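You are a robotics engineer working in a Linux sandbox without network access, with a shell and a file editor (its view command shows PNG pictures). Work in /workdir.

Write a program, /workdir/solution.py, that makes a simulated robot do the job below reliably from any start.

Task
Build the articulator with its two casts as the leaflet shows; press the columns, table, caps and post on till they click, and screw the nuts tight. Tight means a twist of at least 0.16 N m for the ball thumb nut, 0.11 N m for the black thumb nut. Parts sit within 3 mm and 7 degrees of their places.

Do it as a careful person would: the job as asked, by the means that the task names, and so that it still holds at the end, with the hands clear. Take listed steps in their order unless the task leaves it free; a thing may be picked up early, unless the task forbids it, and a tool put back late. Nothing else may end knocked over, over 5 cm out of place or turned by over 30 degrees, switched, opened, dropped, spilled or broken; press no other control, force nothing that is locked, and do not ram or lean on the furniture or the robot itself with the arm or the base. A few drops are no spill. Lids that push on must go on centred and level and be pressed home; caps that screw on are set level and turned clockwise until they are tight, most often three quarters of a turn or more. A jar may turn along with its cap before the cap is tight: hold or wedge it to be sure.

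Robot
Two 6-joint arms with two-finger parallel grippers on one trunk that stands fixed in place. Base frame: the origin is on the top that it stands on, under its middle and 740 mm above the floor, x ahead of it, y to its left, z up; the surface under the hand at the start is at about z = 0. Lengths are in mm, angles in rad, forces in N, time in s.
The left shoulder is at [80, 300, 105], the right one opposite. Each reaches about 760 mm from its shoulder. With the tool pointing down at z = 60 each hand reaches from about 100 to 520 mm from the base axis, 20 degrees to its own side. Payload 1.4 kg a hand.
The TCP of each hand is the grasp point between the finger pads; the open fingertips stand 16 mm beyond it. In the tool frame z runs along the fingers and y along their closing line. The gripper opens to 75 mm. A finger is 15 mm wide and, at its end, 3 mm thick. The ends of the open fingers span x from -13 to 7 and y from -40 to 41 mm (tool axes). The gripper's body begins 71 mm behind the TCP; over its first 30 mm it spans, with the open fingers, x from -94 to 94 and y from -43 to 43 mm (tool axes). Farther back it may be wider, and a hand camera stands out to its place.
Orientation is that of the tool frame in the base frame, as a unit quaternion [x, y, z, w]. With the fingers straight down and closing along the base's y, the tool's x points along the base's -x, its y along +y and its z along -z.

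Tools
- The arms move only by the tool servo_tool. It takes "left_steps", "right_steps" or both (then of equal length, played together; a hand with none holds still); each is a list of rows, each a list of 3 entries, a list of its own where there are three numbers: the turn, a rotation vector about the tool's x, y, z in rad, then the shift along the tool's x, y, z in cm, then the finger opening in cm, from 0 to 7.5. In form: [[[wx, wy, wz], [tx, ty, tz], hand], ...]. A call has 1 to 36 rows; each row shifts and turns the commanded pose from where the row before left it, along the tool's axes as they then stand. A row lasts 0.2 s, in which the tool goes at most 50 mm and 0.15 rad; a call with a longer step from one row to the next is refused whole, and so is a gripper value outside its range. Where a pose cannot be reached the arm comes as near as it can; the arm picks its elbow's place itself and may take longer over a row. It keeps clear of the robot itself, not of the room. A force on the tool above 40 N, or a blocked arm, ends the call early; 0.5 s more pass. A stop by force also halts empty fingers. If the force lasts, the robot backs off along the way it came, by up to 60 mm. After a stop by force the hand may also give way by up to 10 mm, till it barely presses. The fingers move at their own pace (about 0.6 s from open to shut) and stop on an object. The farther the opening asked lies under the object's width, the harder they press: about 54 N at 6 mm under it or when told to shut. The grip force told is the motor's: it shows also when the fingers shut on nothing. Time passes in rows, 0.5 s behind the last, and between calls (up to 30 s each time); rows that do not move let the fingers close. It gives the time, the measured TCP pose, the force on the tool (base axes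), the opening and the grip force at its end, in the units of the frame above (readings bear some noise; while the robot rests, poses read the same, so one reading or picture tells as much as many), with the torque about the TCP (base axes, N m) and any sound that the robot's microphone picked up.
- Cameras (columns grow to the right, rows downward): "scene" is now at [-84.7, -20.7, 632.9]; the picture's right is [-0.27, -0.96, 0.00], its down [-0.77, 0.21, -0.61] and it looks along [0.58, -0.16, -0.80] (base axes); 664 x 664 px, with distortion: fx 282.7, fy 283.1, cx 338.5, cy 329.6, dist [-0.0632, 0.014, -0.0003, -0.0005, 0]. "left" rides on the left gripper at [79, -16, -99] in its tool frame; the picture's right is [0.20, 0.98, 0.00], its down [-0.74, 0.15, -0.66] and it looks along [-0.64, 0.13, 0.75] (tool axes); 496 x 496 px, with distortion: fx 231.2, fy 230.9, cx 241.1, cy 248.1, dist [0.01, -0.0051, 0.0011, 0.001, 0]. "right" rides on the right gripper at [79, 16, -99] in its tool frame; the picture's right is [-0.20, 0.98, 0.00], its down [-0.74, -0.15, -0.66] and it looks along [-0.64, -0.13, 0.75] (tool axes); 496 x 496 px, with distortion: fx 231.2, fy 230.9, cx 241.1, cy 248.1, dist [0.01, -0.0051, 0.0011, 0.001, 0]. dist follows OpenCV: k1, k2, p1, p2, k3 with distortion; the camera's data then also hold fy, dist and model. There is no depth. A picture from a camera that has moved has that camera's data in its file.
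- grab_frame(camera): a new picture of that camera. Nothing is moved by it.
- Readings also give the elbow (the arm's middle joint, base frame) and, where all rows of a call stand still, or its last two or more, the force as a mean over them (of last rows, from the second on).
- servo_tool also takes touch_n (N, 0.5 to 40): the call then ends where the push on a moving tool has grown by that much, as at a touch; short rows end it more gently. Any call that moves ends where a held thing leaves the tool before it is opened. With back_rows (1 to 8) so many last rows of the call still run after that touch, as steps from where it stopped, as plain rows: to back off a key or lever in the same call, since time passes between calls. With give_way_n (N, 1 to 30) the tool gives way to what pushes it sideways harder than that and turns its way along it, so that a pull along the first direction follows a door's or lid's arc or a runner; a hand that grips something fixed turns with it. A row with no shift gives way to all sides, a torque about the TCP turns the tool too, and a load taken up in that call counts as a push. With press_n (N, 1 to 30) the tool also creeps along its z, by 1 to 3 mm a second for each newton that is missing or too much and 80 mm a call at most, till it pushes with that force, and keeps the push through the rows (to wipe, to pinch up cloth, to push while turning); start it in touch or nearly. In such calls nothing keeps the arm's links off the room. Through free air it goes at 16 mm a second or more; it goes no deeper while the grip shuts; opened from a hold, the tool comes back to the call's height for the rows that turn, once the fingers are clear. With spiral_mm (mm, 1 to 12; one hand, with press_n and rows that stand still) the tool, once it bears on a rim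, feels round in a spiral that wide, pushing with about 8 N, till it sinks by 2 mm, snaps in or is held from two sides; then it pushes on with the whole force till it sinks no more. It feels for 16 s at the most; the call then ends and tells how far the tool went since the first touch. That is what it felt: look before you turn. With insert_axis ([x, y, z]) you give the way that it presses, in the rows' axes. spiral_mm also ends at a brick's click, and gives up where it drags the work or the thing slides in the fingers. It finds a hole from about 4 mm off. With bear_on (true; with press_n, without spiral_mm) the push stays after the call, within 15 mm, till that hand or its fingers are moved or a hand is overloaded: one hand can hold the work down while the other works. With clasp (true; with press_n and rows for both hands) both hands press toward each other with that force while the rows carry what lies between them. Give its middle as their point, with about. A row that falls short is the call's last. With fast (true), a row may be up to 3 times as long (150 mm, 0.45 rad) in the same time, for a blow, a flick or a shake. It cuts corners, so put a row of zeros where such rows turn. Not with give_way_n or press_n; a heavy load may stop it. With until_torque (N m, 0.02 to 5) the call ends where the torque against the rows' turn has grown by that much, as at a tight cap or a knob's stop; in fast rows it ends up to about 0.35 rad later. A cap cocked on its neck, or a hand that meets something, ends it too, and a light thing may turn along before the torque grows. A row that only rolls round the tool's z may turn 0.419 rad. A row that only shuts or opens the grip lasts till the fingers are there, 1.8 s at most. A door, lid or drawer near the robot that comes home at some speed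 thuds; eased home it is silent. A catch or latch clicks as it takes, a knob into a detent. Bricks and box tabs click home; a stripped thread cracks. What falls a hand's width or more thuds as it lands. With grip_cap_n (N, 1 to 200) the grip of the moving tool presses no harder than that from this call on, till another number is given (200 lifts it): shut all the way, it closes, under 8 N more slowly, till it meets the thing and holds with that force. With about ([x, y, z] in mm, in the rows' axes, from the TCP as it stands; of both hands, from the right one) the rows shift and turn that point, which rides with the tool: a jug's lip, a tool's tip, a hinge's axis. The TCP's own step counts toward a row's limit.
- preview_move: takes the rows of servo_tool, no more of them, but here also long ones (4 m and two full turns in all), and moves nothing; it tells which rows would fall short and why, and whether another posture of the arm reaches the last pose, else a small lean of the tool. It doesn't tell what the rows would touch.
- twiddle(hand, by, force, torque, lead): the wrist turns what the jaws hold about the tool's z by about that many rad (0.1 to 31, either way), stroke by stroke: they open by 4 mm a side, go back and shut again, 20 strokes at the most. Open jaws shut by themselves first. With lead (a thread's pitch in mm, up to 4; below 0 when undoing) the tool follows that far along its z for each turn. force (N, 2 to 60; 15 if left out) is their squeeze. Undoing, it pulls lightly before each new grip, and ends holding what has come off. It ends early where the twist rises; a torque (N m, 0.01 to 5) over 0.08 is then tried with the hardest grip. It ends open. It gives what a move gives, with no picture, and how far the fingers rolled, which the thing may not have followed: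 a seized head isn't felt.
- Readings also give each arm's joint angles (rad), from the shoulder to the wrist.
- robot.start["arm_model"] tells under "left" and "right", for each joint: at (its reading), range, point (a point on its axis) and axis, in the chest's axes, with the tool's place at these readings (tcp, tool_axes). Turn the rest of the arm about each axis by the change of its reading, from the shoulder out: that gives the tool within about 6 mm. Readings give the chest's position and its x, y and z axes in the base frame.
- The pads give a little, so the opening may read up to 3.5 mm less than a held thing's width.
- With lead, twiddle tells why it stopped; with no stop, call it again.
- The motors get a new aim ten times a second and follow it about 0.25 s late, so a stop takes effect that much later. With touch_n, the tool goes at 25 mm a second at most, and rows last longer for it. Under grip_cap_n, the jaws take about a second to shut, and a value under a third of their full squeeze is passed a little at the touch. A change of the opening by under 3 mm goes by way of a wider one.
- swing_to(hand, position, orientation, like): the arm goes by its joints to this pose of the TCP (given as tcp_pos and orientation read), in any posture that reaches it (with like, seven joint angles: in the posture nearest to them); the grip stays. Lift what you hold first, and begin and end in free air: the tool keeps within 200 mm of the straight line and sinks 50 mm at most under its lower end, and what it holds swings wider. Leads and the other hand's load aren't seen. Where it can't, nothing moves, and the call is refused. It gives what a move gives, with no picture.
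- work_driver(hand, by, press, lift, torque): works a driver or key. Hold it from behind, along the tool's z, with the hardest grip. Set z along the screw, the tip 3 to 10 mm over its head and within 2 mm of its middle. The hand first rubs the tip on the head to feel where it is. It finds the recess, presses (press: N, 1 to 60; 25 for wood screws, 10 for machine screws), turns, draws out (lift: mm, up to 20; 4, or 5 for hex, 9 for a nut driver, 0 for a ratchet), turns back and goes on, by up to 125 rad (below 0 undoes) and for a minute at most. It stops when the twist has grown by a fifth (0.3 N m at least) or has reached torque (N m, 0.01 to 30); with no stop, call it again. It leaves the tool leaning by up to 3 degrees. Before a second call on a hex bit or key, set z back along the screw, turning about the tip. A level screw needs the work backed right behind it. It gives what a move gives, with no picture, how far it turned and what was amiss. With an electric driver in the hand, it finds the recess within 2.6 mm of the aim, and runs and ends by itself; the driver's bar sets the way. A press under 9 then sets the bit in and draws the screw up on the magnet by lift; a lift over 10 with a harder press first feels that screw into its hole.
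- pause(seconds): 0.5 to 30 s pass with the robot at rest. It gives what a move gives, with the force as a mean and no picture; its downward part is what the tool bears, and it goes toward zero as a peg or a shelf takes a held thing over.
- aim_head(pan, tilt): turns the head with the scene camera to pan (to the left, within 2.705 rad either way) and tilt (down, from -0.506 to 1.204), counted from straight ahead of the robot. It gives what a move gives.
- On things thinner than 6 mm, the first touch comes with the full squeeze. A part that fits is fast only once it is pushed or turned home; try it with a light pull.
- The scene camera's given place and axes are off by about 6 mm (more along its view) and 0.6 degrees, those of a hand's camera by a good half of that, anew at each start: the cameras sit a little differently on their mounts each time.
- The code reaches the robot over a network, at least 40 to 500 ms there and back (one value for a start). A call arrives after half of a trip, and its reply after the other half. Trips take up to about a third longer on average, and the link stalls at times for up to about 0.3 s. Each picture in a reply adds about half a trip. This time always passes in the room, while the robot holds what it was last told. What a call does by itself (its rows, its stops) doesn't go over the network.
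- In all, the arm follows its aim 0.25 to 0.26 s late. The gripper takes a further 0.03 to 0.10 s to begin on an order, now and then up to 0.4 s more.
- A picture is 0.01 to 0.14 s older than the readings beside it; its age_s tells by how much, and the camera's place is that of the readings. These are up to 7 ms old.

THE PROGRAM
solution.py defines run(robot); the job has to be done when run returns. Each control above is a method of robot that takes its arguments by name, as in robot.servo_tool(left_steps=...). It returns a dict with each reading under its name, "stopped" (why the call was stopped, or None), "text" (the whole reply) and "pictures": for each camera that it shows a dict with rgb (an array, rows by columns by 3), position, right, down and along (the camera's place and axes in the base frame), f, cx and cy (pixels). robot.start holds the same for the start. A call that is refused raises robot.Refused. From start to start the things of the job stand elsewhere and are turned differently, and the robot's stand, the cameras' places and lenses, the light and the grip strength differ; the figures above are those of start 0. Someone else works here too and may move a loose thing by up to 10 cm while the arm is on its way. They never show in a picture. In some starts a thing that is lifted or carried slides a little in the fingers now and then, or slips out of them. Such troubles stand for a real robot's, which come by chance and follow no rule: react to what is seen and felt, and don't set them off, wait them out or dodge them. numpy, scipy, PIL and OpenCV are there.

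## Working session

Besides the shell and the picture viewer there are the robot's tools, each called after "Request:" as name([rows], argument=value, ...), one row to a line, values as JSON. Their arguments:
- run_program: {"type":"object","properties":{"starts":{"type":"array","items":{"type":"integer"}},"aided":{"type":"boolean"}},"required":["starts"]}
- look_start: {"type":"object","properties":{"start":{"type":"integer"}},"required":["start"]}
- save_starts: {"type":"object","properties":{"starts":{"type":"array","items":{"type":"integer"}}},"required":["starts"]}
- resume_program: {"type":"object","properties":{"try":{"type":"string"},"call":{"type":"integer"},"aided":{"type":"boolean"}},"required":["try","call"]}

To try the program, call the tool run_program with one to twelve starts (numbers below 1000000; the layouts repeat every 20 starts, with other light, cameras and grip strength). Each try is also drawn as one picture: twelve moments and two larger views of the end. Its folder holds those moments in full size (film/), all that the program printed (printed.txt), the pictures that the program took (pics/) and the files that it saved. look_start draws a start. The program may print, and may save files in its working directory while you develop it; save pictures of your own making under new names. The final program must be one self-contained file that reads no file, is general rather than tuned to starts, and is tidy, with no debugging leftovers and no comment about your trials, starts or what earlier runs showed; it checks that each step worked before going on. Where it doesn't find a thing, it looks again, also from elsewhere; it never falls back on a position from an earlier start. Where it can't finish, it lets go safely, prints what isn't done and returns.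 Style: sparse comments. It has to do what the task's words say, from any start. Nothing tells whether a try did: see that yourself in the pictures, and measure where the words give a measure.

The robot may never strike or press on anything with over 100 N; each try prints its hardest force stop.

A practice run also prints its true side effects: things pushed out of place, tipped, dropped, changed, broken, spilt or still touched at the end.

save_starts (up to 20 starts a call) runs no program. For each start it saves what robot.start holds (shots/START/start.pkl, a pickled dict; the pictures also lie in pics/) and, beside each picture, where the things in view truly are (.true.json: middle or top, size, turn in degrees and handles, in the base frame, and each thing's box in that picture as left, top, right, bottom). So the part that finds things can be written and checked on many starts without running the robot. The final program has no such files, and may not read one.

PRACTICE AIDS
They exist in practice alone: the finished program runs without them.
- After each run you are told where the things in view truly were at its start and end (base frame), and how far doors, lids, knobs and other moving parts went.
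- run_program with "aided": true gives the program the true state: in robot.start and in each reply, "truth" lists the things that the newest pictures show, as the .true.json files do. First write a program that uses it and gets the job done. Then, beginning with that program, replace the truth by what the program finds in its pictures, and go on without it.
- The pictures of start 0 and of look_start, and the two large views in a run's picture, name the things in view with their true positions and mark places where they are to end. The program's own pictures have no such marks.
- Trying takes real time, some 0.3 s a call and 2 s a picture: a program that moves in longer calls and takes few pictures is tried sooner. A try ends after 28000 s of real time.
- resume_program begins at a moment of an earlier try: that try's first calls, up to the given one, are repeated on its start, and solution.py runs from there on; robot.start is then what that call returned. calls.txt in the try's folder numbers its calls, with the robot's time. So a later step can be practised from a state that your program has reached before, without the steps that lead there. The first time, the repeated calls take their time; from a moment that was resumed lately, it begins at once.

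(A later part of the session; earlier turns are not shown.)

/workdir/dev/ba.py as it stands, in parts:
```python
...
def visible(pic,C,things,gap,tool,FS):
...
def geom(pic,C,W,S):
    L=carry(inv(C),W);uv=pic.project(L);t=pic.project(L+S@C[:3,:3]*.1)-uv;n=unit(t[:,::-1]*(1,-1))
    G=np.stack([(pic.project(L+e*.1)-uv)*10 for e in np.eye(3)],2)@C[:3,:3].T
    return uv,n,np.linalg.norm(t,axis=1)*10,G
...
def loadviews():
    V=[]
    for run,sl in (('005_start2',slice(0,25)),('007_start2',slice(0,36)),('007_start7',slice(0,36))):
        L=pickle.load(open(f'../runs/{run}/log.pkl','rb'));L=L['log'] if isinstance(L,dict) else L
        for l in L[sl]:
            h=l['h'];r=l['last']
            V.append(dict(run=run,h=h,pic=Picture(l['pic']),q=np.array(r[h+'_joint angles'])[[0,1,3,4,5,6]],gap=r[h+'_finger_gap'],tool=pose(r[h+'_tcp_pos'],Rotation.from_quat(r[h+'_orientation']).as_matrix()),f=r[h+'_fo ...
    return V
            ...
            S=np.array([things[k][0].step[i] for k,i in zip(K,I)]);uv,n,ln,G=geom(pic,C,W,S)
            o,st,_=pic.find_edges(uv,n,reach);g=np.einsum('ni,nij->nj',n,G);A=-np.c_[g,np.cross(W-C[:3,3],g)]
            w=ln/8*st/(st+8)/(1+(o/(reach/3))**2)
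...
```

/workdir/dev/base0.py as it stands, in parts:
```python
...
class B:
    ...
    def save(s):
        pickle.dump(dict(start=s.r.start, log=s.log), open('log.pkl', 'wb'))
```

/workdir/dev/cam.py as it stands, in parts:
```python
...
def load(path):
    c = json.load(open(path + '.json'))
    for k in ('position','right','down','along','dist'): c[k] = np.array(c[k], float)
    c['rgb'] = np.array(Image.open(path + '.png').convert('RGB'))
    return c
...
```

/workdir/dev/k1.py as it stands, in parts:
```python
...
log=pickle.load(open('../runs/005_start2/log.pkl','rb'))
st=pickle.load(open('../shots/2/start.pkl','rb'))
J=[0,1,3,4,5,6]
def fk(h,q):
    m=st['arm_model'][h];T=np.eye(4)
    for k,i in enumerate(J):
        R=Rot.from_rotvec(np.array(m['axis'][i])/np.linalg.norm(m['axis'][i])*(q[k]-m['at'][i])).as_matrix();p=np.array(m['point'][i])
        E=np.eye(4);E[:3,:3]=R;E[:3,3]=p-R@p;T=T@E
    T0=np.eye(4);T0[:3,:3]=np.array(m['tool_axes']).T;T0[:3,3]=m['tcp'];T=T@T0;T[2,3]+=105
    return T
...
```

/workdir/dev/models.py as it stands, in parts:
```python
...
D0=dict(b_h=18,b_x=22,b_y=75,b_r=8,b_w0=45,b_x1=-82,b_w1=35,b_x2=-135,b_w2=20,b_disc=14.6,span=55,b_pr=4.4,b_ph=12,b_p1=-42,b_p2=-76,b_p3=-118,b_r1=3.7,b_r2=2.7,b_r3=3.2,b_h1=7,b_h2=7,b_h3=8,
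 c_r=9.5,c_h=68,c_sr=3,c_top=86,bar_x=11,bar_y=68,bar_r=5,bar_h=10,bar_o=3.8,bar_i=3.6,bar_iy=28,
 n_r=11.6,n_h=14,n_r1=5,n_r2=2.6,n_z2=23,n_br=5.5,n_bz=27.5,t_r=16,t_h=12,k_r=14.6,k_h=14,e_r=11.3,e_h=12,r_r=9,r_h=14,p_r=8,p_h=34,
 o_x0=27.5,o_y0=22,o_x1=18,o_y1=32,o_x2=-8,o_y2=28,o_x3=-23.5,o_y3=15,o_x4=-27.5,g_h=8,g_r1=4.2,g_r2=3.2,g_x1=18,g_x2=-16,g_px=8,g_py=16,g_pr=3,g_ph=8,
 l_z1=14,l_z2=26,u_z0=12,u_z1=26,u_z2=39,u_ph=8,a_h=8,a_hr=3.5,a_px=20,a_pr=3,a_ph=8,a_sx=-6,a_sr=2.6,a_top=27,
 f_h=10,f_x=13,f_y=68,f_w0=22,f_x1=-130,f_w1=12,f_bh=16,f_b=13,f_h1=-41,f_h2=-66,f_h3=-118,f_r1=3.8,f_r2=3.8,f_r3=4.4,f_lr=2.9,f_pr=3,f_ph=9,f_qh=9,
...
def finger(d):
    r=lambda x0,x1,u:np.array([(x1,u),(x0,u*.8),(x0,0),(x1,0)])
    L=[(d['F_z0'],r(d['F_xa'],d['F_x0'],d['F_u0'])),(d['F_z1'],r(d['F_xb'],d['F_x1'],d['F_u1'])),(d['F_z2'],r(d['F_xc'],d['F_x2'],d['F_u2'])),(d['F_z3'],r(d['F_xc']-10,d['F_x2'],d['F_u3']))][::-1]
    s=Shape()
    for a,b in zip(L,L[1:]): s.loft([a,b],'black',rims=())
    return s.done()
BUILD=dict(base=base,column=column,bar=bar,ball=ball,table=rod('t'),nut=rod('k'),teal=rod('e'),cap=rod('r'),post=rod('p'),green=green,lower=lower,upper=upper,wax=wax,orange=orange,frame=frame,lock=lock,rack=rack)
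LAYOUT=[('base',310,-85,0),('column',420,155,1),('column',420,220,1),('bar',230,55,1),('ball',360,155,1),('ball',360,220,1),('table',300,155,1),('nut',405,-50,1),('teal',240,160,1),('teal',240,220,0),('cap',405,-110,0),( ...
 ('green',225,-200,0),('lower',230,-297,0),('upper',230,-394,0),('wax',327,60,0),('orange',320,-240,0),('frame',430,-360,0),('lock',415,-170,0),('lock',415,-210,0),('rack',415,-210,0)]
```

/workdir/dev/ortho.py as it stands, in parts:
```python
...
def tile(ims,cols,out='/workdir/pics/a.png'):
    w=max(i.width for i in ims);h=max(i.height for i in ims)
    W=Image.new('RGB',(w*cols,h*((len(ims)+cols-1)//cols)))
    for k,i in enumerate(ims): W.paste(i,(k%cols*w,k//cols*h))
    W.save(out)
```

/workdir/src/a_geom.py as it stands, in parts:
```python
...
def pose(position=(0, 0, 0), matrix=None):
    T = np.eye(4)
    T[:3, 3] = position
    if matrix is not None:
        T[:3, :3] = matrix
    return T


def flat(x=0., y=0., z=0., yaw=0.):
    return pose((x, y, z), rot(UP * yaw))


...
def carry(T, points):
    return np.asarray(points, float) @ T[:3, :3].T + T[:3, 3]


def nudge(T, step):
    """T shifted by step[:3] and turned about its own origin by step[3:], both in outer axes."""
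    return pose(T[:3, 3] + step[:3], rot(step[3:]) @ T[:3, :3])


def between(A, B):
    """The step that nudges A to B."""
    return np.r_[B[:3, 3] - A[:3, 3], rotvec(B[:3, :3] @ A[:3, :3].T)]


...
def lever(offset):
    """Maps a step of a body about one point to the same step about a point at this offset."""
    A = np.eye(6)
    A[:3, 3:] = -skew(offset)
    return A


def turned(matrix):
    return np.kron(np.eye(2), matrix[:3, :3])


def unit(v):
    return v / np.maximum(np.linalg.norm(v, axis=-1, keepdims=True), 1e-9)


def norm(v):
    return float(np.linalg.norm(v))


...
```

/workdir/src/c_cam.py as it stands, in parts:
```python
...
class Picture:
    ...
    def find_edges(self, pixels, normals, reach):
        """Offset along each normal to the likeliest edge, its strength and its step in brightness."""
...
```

View /workdir/pics/a.png

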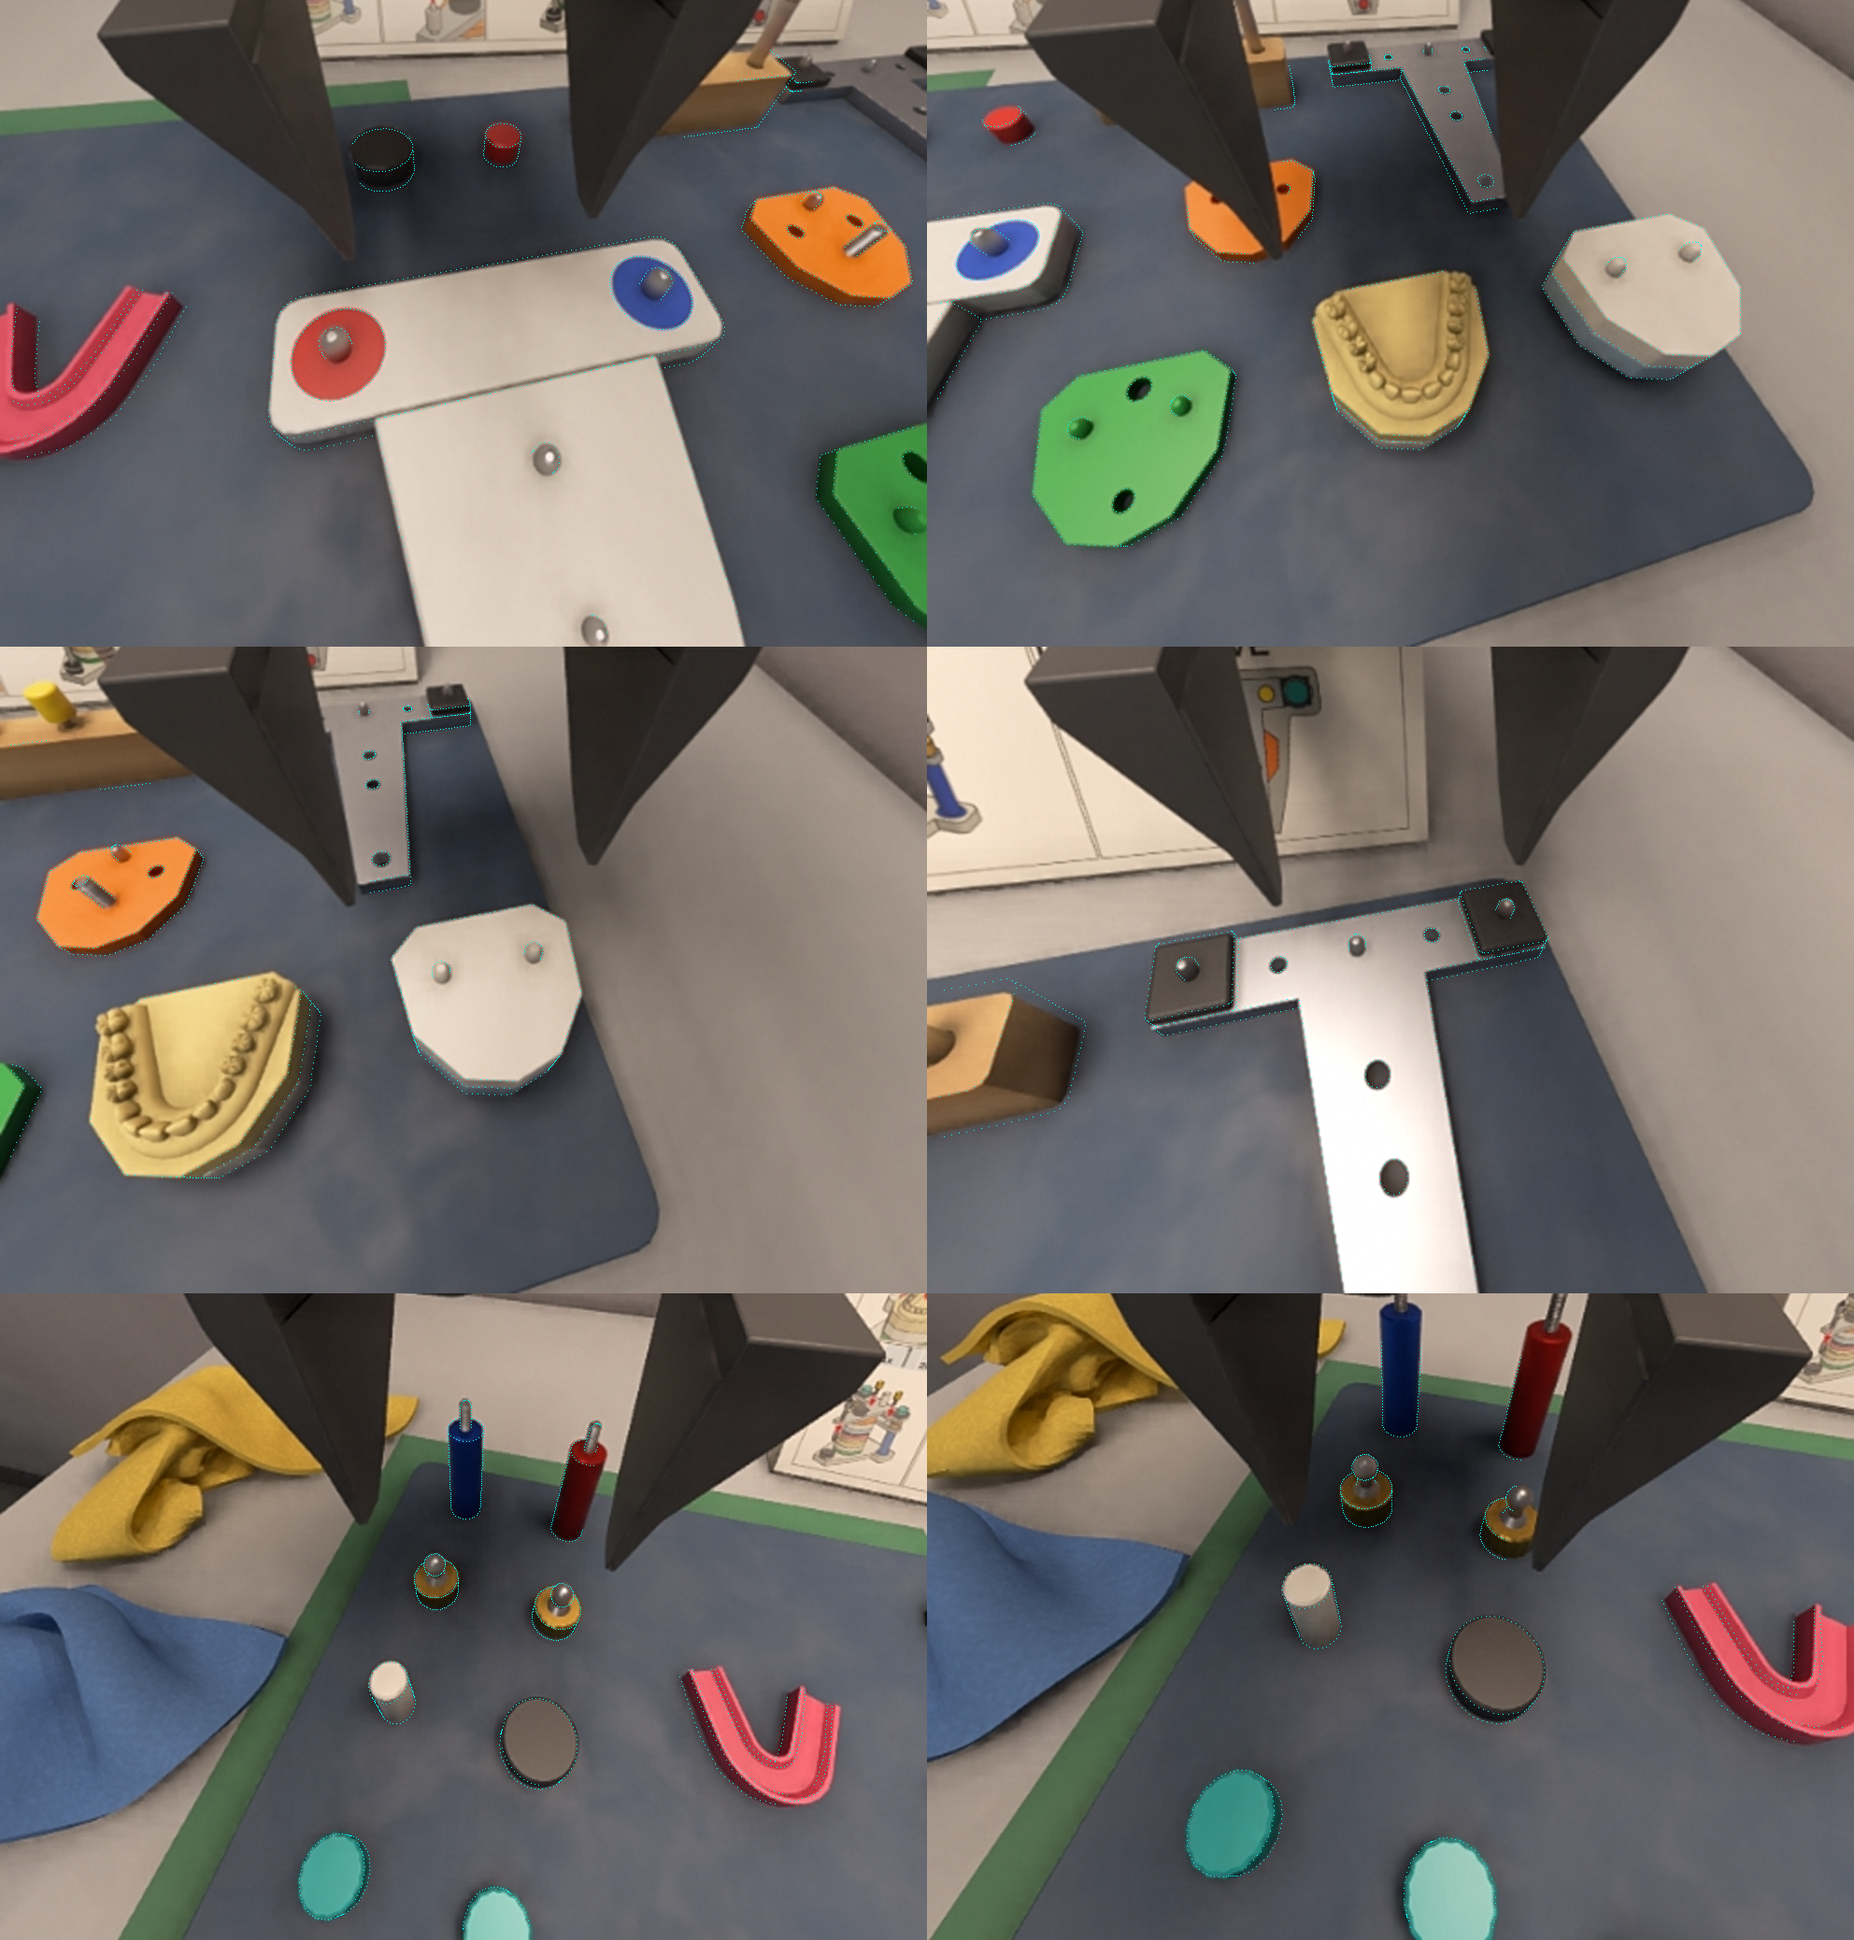

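```bash
cd /workdir/src; cat > b_arm.py <<'EOF'

# ---------------------------------------------------------------- arm kinematics

class Chain:
    """The six turning joints of one arm."""
    JOINTS = [0, 1, 3, 4, 5, 6]

    def __init__(self, model, chest):
        self.at, self.range, self.point, axis = (np.array(model[k], float)[self.JOINTS]
                                                 for k in ('at', 'range', 'point', 'axis'))
        self.axis, self.point = unit(axis), self.point + chest
        u, _, v = np.linalg.svd(np.array(model['tool_axes'], float).T)
        self.tool = pose(np.array(model['tcp']) + chest, u @ v)

    def forward(self, q):
        """The tool's pose, its Jacobian, and a point on each joint's axis."""
        R, p = np.eye(3), np.zeros(3)
        axes, points = np.empty((6, 3)), np.empty((6, 3))
        for i in range(6):
            axes[i], points[i] = R @ self.axis[i], R @ self.point[i] + p
            R = R @ rot(self.axis[i] * (q[i] - self.at[i]))
            p = points[i] - R @ self.point[i]
        T = pose(p, R) @ self.tool
        return T, np.r_[np.cross(axes, T[:3, 3] - points).T, axes.T], points

    def solve(self, T, q=None):
        """Joint angles for the pose, or None where the arm is too short."""
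        if q is None:
            q = np.array([0, .3, 1.6, 1., np.pi / 2, 0])
            out = carry(T, (-43, 0, -167)) - self.point[0]
            q[0] = np.arctan2(out[1], out[0]) * self.axis[0, 2]
            now, J, _ = self.forward(q)
            x = T[:3, 0] - J[3:, 5] * (J[3:, 5] @ T[:3, 0])
            q[5] = np.arctan2(np.cross(now[:3, 0], x) @ J[3:, 5], now[:3, 0] @ x)
        for _ in range(16):
            now, J, _ = self.forward(q)
            error = between(now, T)
            if norm(error[:3]) < .02 and norm(error[3:]) < 1e-4:
                return q if q[2] > .3 else None
            step = np.linalg.solve(J + 1e-6 * np.eye(6), error)
            q = q + step * min(1, .5 / abs(step).max())
        return None

    def room(self, q):
        """How far the joints are from their ends."""
        return -1. if q is None else min((q - self.range[:, 0]).min(), (self.range[:, 1] - q).min())

    def weight(self, q):
        """Roughly the torque of gravity on each joint, in N m."""
        T, J, points = self.forward(q)
        masses = ((1, (points[1] + points[2]) / 2, 1.4), (2, (points[2] + points[3]) / 2, 1.),
                  (3, points[4], .8), (5, carry(T, (-43, 0, -90)), .8))
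        return np.array([sum(-.0098 * m * np.cross(c - points[i], UP) @ J[3:, i] for link, c, m in masses if link >= i)
                         for i in range(6)])

EOF
cd ../dev; cat > ba2.py <<'EOF'
from ba import *
import scipy.sparse as sp
exec(open('/workdir/src/b_arm.py').read())
st=pickle.load(open('../shots/2/start.pkl','rb'))
CH={h:Chain(st['arm_model'][h],np.array([0,0,105.])) for h in HANDS}
V=[v for v in loadviews()];Cs=pickle.load(open('C.pkl','rb'))
d=dict(D0);
if os.path.exists('dims.json'): d.update(json.load(open('dims.json')))
FIX={'span','c_top','bar_h','t_h','k_h','e_h','r_h','a_top','y_top','o_x0','w_h','w_f','w_0'}
names=[k for k in d if k not in FIX and not k.startswith('F_')]
X=np.array([[x,y,8,0] for n,x,y,_ in LAYOUT],float)
if os.path.exists('X.npy'): X=np.load('X.npy')
groups=sorted({(v['run'][4:],v['h']) for v in V})
NP=18;G=np.zeros((len(groups),NP));bias=np.zeros(1)
def model(v,g):
    ch=CH[v['h']];v['q']=ch.solve(v['tool'],v['q']);tau=ch.weight(v['q'])
    T,J,_=ch.forward(v['q']+g[:6]+g[6:12]*tau);M=nudge(inv(v['tool'])@v['pic'].told,g[12:18]);C=T@M
    Jq=lever(C[:3,3]-T[:3,3])@J
    return C,np.c_[Jq,Jq*tau,turned(T)],Jq
PRI=np.r_[[.03]*6,[.003]*6,[3]*3,[.005]*3]
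for v,C in zip(V,Cs): v['C']=C;v['g']=groups.index((v['run'][4:],v['h']))
def noise(Jq,s=.002): return Jq@Jq.T*s**2+np.diag([.3**2]*3+[.001**2]*3)
for k in range(len(groups)):
    vs=[v for v in V if v['g']==k and norm(between(v['C'],v['pic'].told))>0]
    for it in range(8):
        H=np.diag(1/PRI**2);b=-G[k]/PRI**2
        for v in vs:
            C,A,Jq=model(v,G[k]);e=between(C,v['C']);Wt=np.linalg.inv(noise(Jq,.004)*4);w=1/(1+e@Wt@e/4)**(1+(it>3));H=H+w*A.T@Wt@A;b=b+w*A.T@Wt@e
        G[k]+=np.linalg.solve(H,b)
    for v in V:
        if v['g']==k:
            C,A,Jq=model(v,G[k]);e=between(C,v['C'])
            if e@np.linalg.solve(noise(Jq,.004)*4,e)>8: v['C']=C
FS=finger(d);nv=len(V)
for it,reach in enumerate(eval(sys.argv[1])):
    SH={k:f(d) for k,f in BUILD.items()}
    DP={k:[] for k in BUILD}
    for j,n in enumerate(names):
        for k,f in BUILD.items():
            if it==0 or (k,n) in USE:
                for eps in (.004,-.004):
                    s=f({**d,n:d[n]+eps})
                    if s.point.shape==SH[k].point.shape:
                        dp=(s.point-SH[k].point)/eps
                        if abs(dp).max()>1e-3: DP[k].append((j,dp))
                        break
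    if it==0: USE={(k,names[j]) for k in DP for j,_ in DP[k]}
    things=[(SH[l[0]],flat(*x)) for l,x in zip(LAYOUT,X)]
    oG=6*nv;oX=oG+G.size;oD=oX+X.size;N=oD+len(names)+1
    H=np.zeros((N,N));b=np.zeros(N);RES=[]
    for j,v in enumerate(V):
        pic,C=v['pic'],v['C']
        Cm,A,Jq=model(v,G[v['g']]);e=between(Cm,C);Wt=np.linalg.inv(noise(Jq,.003))
        ix=np.r_[6*j:6*j+6,oG+NP*v['g']:oG+NP*v['g']+NP];B=np.c_[-np.eye(6),A];H[np.ix_(ix,ix)]+=B.T@Wt@B;b[ix]+=B.T@Wt@e
        v['e']=np.linalg.solve(Jq,e)
        K,I,W=visible(pic,C,things,v['gap'],C@inv(pic.told)@v['tool'],FS)
        if v['run']=='007_start2': m=K!=17;K,I,W=K[m],I[m],W[m]
        v['n']=len(K)
        if len(K)<20: continue
        S=np.array([things[k][0].step[i] for k,i in zip(K,I)]);uv,n,ln,Gp=geom(pic,C,W,S)
        o,sg,con=pic.find_edges(uv,n,reach);g=np.einsum('ni,nij->nj',n,Gp)
        con=np.tanh(2*con)
        A=np.zeros((len(K),N));A[:,6*j:6*j+6]=-np.c_[g,np.cross(W-C[:3,3],g)];A[:,-1]=con
        for k in np.unique(K):
            m=np.flatnonzero(K==k);A[m,oX+4*k:oX+4*k+4]=np.c_[g[m],np.cross(W[m]-X[k,:3],g[m])[:,2]]
            for jj,dp in DP[LAYOUT[k][0]]: A[m,oD+jj]=(dp[I[m]]*g[m]).sum(1)
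        o=o-bias*con
        w=np.minimum(ln,4)/8/.3**2*sg**2/(sg**2+10**2)/(1+(o/(reach/4))**2)**2
        A=sp.csr_matrix(A);H+=(A.T@A.multiply(w[:,None])).toarray();b+=A.T@(w*o);RES.append(np.c_[o,sg,K,w]);v['uv']=uv;v['o']=o;v['sg']=sg
    ix=np.arange(oG,oX);H[ix,ix]+=np.tile(1/PRI**2,len(groups));b[ix]-=(G/PRI**2).ravel()
    for k,l in enumerate(LAYOUT):
        s=np.array([.02,.02,.02,1e-4] if l[3] else [3,3,.02,1e-4 if l[0] in('teal','cap','post','lock') else .01]);ix=np.arange(4)+oX+4*k;H[ix,ix]+=1/s**2;b[ix]+=(np.array([l[1],l[2],8,0])-X[k])/s**2
    ix=np.arange(oD,N);H[ix,ix]+=1/2.**2
    x=np.linalg.solve(H,b);sd=np.sqrt(np.diag(np.linalg.inv(H)))
    for j,v in enumerate(V): v['C']=nudge(v['C'],x[6*j:6*j+6])
    G+=x[oG:oX].reshape(G.shape);X+=x[oX:oD].reshape(X.shape);bias+=x[-1]
    for n,dx in zip(names,x[oD:]): d[n]+=float(dx)
    R=np.concatenate(RES);m=R[:,1]>10;print(it,'inl',np.mean(abs(R[m,0])<.6).round(3),'med',np.median(abs(R[m,0])).round(3),'bias',bias)
print(' '.join(f'{n}={d[n]:.2f}'+('?' if s>.15 else '') for n,s in zip(names,sd[oD:])))
print([(l[0],*np.round(x[:2],1).tolist(),round(float(np.degrees(x[3])),1),round(float(np.median(abs(R[m&(R[:,2]==k),0]))),2)) for k,(l,x) in enumerate(zip(LAYOUT,X))])
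for k,g in enumerate(groups):
    E=np.array([v['e'] for v in V if v['g']==k and v['n']>600])
    print(g,'off',np.degrees(G[k,:6]),'sag',np.degrees(G[k,6:12]),'mount',G[k,12:15],np.degrees(G[k,15:]),'res',np.degrees(E.std(0)))
json.dump(d,open('dims.json','w'));np.save('X.npy',X);pickle.dump([v['C'] for v in V],open('C.pkl','wb'))
pickle.dump([{k:v.get(k) for k in ('C','q','e','g','n','uv','o','sg','tool','h','f','m')} for v in V],open('V.pkl','wb'))
EOF
time python3 ba2.py "(6,6,5,5,4,4,3,3,3)"
```

```text
0 inl 0.321 med 1.217 bias [-0.04]
1 inl 0.38 med 0.993 bias [-0.07]
2 inl 0.46 med 0.705 bias [-0.09]
3 inl 0.494 med 0.614 bias [-0.11]
4 inl 0.548 med 0.509 bias [-0.13]
5 inl 0.565 med 0.476 bias [-0.15]
6 inl 0.612 med 0.409 bias [-0.17]
7 inl 0.621 med 0.392 bias [-0.19]
8 inl 0.631 med 0.378 bias [-0.2]
b_h=17.80 b_x=21.29 b_y=74.93 b_r=9.03 b_w0=45.58 b_x1=-79.49? b_w1=35.60 b_x2=-135.19 b_w2=19.45 b_disc=14.45 b_pr=4.02 b_ph=13.37 b_p1=-41.79 b_p2=-75.90 b_p3=-117.79 b_r1=3.53 b_r2=2.58 b_r3=2.78 b_h1=7.70 b_h2=7.88 b_h3=8.51? c_r=9.34 c_h=66.69 c_sr=2.96 bar_x=10.92 bar_y=68.02 bar_r=6.06 bar_o=3.55 bar_i=3.62 bar_iy=28.04 n_r=11.55 n_h=12.69 n_r1=5.98 n_r2=2.11? n_z2=22.34? n_br=5.05 n_bz=27.54 t_r=15.75 k_r=14.55 e_r=10.87 r_r=8.57 p_r=7.45 p_h=33.25 o_y0=21.99 o_x1=17.97 o_y1=32.04 o_x2=-8.01 o_y2=28.01 o_x3=-23.46 o_y3=15.00 o_x4=-27.53 g_h=8.70 g_r1=4.16 g_r2=3.20 g_x1=18.13 g_x2=-16.08 g_px=8.04 g_py=16.07 g_pr=3.10 g_ph=6.98 l_z1=14.38 l_z2=27.30 u_z0=12.70 u_z1=25.28 u_z2=39.64 u_ph=7.11 a_h=8.69 a_hr=3.49 a_px=19.12 a_pr=2.94 a_ph=7.86 a_sx=-5.44 a_sr=2.41 f_h=10.02 f_x=12.94 f_y=68.02 f_w0=21.93 f_x1=-130.46 f_w1=11.82 f_bh=16.45 f_b=12.49 f_h1=-41.19 f_h2=-66.15 f_h3=-118.44 f_r1=4.03 f_r2=4.05 f_r3=4.61 f_lr=3.00 f_pr=3.00 f_ph=7.98 f_qh=7.89 y_r=6.94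 y_z=41.62 y_sr=2.34 k_x=12.16 k_y=55.43 k_z=34.39 k_c=3.12 w_w=7.06 w_i=5.55 w_1=25.30? w_2=-4.46? w_3=15.58 w_4=-10.20? w_5=12.77 w_6=-15.20? w_7=3.90
[('base', 309.8, -84.9, -0.2, 0.52), ('column', 420.0, 155.0, -0.0, 0.18), ('column', 420.0, 220.0, 0.0, 0.22), ('bar', 230.0, 55.0, -0.0, 0.37), ('ball', 360.0, 155.0, -0.0, 0.42), ('ball', 360.0, 220.0, -0.0, 0.28), ('table', 300.0, 155.0, 0.0, 0.66), ('nut', 405.0, -50.0, 0.0, 0.83), ('teal', 240.0, 160.0, -0.0, 0.74), ('teal', 240.0, 220.1, -0.0, 0.54), ('cap', 405.0, -109.7, 0.0, 0.83), ('post', 300.2, 220.2, -0.0, 0.25), ('green', 224.4, -199.9, -0.2, 0.22), ('lower', 229.1, -297.6, -0.1, 0.26), ('upper', 228.8, -395.2, 0.0, 0.17), ('wax', 326.0, 59.9, -0.1, 0.79), ('orange', 319.6, -240.5, -0.1, 0.28), ('frame', 429.6, -361.6, -0.2, 0.22), ('lock', 415.0, -170.2, -0.0, 0.49), ('lock', 414.9, -210.6, 0.0, 0.41), ('rack', 415.3, -210.7, -0.4, 0.28)]
('start2', 'left') off [ 0.26 -1.27  3.07 -1.6   0.4   3.  ] sag [ 0.    0.02 -0.31  0.45 -0.07 -0.  ] mount [-2.69  4.29 -2.31] [ 0.5   0.14 -0.17] res [0.38 0.26 0.27 0.31 0.44 0.41]
('start2', 'right') off [ 0.1   1.53 -3.08  2.47  1.59  0.8 ] sag [ 0.   -0.05  0.33  0.05  0.17 -0.  ] mount [-1.65  0.67  1.02] [ 0.34 -0.14  0.01] res [0.28 0.31 0.34 0.35 0.3  0.29]
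('start7', 'left') off [-0.14  1.08 -3.78  2.64  0.59 -2.09] sag [ 0.   -0.01  0.35 -0.17  0.13 -0.  ] mount [-1.34  2.92 -0.01] [ 0.18 -0.17  0.  ] res [0.24 0.19 0.4  0.37 0.3  0.17]
('start7', 'right') off [ 0.36  0.32 -2.59  2.12  1.12 -1.33] sag [ 0.    0.04  0.32  0.08 -0.08  0.  ] mount [-0.42  0.6   5.38] [-0.32 -0.46 -0.05] res [0.2  0.22 0.27 0.28 0.26 0.23]
real	1m29.092s
user	1m28.958s
sys	0m1.106s
```

```bash
cd /workdir; ls; ls src dev runs; wc -l src/* dev/*.py; cat src/a_geom.py
```

```text
dev
pics
runs
shots
solution.py
src
start0
dev:
C.pkl
V.pkl
X.npy
ba.py
ba2.py
base0.py
c12.pkl
cam.py
dims.json
fing.py
k0.py
k1.py
models.py
ortho.py
rect.py
sheet.py
x0.npy
zoom.py

runs:
002_start1
003_start2
004_start2
005_start2
006_start2
007_start2
007_start7

src:
a_geom.py
b_arm.py
c_cam.py
  218 src/a_geom.py
   55 src/b_arm.py
   76 src/c_cam.py
   61 dev/ba.py
   85 dev/ba2.py
   41 dev/base0.py
   25 dev/cam.py
   16 dev/fing.py
   55 dev/k0.py
   55 dev/k1.py
   79 dev/models.py
   19 dev/ortho.py
   41 dev/rect.py
   13 dev/sheet.py
   13 dev/zoom.py
  852 total
"""Builds the dental articulator of the leaflet.

Every part has a small solid model. The models' edges are fitted to the pictures in one Kalman
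filter that also learns how far the arms and cameras lie from their readings.
Lengths are in mm. A part's frame has z up from its foot and x toward the articulator's hinge.
"""
import cv2
import numpy as np
from scipy.spatial import ConvexHull
from scipy.spatial.transform import Rotation

HANDS = ('left', 'right')
UP = np.array([0., 0., 1.])


# ---------------------------------------------------------------- rigid motions

def rot(vector):
    return cv2.Rodrigues(np.asarray(vector, float))[0]


def rotvec(matrix):
    return Rotation.from_matrix(matrix[:3, :3]).as_rotvec()


def pose(position=(0, 0, 0), matrix=None):
    T = np.eye(4)
    T[:3, 3] = position
    if matrix is not None:
        T[:3, :3] = matrix
    return T


def flat(x=0., y=0., z=0., yaw=0.):
    return pose((x, y, z), rot(UP * yaw))


def inv(T):
    return pose(-T[:3, :3].T @ T[:3, 3], T[:3, :3].T)


def carry(T, points):
    return np.asarray(points, float) @ T[:3, :3].T + T[:3, 3]


def nudge(T, step):
    """T shifted by step[:3] and turned about its own origin by step[3:], both in outer axes."""
    return pose(T[:3, 3] + step[:3], rot(step[3:]) @ T[:3, :3])


def between(A, B):
    """The step that nudges A to B."""
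    return np.r_[B[:3, 3] - A[:3, 3], rotvec(B[:3, :3] @ A[:3, :3].T)]


def skew(v):
    return np.array([[0, -v[2], v[1]], [v[2], 0, -v[0]], [-v[1], v[0], 0]])


def lever(offset):
    """Maps a step of a body about one point to the same step about a point at this offset."""
    A = np.eye(6)
    A[:3, 3:] = -skew(offset)
    return A


def turned(matrix):
    return np.kron(np.eye(2), matrix[:3, :3])


def unit(v):
    return v / np.maximum(np.linalg.norm(v, axis=-1, keepdims=True), 1e-9)


def norm(v):
    return float(np.linalg.norm(v))


def yaw_of(T):
    return np.arctan2(T[1, 0], T[0, 0])


def tilt_of(T):
    return np.arccos(np.clip(T[2, 2], -1, 1))


def wrap(angle):
    return (angle + np.pi) % (2 * np.pi) - np.pi


# ---------------------------------------------------------------- solid models

def circle(radius, x=0., y=0., n=32):
    a = np.arange(n) * 2 * np.pi / n
    return np.c_[x + radius * np.cos(a), y + radius * np.sin(a)]


def rounded(x0, x1, y0, y1, radius):
    corners = ((x1, y1, -1, -1), (x0, y1, 1, -1), (x0, y0, 1, 1), (x1, y0, -1, 1))
    return np.array([(x + radius * (i + np.cos(a)), y + radius * (j + np.sin(a)))
                     for k, (x, y, i, j) in enumerate(corners)
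                     for a in (k + np.linspace(0, 1, 5)) * np.pi / 2])


def mirrored(half):
    """A counter-clockwise outline from its left half, listed from the rear to the front."""
    return np.array(list(half) + [(x, -y) for x, y in half[::-1] if y], float)


class Shape:
    """Convex solids, and sample points on every edge that a picture could show."""
    SPACING = 2.0

    def __init__(self):
        self.hulls, self.rows = [], []

    def hull(self, points, colour):
        points = np.asarray(points, float)
        planes = np.unique(np.round(ConvexHull(points).equations, 5), axis=0)
        middle = (points.min(0) + points.max(0)) / 2
        self.hulls.append((planes, middle, np.linalg.norm(points - middle, axis=1).max(), colour, points))
        return self

    def edges(self, a, b, n1, n2, sharp):
        """Edges from a to b between faces n1 and n2; blunt ones show only on the outline."""
        a, b, n1, n2 = np.broadcast_arrays(*map(np.atleast_2d, (a, b, n1, n2)))
        length = np.linalg.norm(b - a, axis=1)
        count = np.ceil(length / self.SPACING + 0.013).astype(int)
        i = np.repeat(np.arange(len(a)), count)
        share = (np.arange(len(i)) - (np.cumsum(count) - count)[i] + 0.5) / count[i]
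        self.rows.append(np.c_[a[i] + (b - a)[i] * share[:, None], ((b - a) / count[:, None])[i],
                               n1[i], n2[i], np.broadcast_to(sharp, len(a))[i]])
        return self

    def loft(self, levels, colour, rims=None):
        """A solid through outlines [(z, polygon)]; rims lists the outlines that show as edges."""
        V = np.array([np.c_[p, np.full(len(p), z)] for z, p in levels])
        ahead = np.roll(V, -1, axis=1)
        faces = unit(np.cross(ahead[:-1] - V[:-1] + ahead[1:] - V[1:], V[1:] - V[:-1]))
        ends = np.broadcast_to(UP, (1,) + V.shape[1:])
        stack = np.concatenate([-ends, faces, ends])
        for k in range(len(V)):
            if rims is None or k in rims:
                self.edges(V[k], ahead[k], stack[k], stack[k + 1], True)
            elif 0 < k < len(V) - 1 or k == len(V) - 1:
                self.edges(V[k], ahead[k], stack[k], stack[k + 1], False)
        for k, side in enumerate(faces):
            self.edges(V[k], V[k + 1], np.roll(side, 1, axis=0), side, False)
        return self.hull(V.reshape(-1, 3), colour)

    def prism(self, outline, z0, z1, colour, rims=None):
        return self.loft([(z0, outline), (z1, outline)], colour, rims)

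    def lathe(self, profile, colour, x=0., y=0., rims=None):
        n = 32 if max(r for r, _ in profile) > 5 else 16
        return self.loft([(z, circle(r, x, y, n)) for r, z in profile], colour, rims)

    def rod(self, radius, z0, z1, colour, x=0., y=0., rims=None):
        return self.lathe([(radius, z0), (radius, z1)], colour, x, y, rims)

    def peg(self, radius, z0, z1, x=0., y=0., colour='steel', nose=3.):
        return self.lathe([(radius, z0), (radius, z1 - nose), (radius * .5, z1)], colour, x, y, rims=())

    def mark(self, outline, z):
        a = np.c_[outline, np.full(len(outline), z)]
        return self.edges(a, np.roll(a, -1, axis=0), UP, UP, True)

    def hole(self, radius, z, x=0., y=0.):
        return self.mark(circle(radius, x, y, 16 if radius < 6 else 40), z)

    def done(self):
        rows = np.concatenate(self.rows)
        self.point, self.step, self.n1, self.n2 = (rows[:, i:i + 3] for i in (0, 3, 6, 9))
        self.sharp = rows[:, 12] > 0
        self.corners = np.concatenate([h[4] for h in self.hulls])
        self.low, self.high = self.corners.min(0), self.corners.max(0)
        self.middle = (self.low + self.high) / 2
        self.radius = np.linalg.norm(self.corners - self.middle, axis=1).max()
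        return self

    def showing(self, eye):
        """Indices of the samples that lie on an edge as seen from eye."""
        view = unit(eye - self.point)
        a, b = (self.n1 * view).sum(1), (self.n2 * view).sum(1)
        return np.flatnonzero((a * b < 0) | (self.sharp & (a > .1) & (b > .1)))

    def cast(self, eye, points, margin=-0.25):
        """Where the sight lines from eye to the points first meet the shape (1 is at the point),
        and in which solid."""
        first, which = np.full(len(points), np.inf), np.full(len(points), -1)
        ray = points - eye
        way = unit(ray)

        def near(index, middle, radius):
            along = way[index] @ (middle - eye)
            return index[(middle - eye) @ (middle - eye) - along ** 2 < (radius + max(margin, 0)) ** 2]

        close = near(np.arange(len(points)), self.middle, self.radius)
        for k, (planes, middle, radius, _, _) in enumerate(self.hulls if len(close) else ()):
            i = near(close, middle, radius)
            if len(i):
                rate = ray[i] @ planes[:, :3].T
                t = (margin - planes[:, :3] @ eye - planes[:, 3]) / np.where(abs(rate) < 1e-9, 1e-9, rate)
                enter = np.where(rate < -1e-9, t, 0).max(1)
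                hit = (enter < np.where(rate >= -1e-9, t, np.inf).min(1)) & (enter < first[i])
                first[i[hit]], which[i[hit]] = enter[hit], k
        return first, which

    def distance(self, points, reach=25.):
        """A lower bound of the points' least distance from the shape."""
        least = reach
        points = points[((points > self.low - reach) & (points < self.high + reach)).all(1)]
        for planes, middle, radius, _, _ in self.hulls if len(points) else ():
            near = points[((points - middle) ** 2).sum(1) < (radius + max(least, 0)) ** 2]
            if len(near):
                least = min(least, (near @ planes[:, :3].T + planes[:, 3]).max(1).min())
        return least
```

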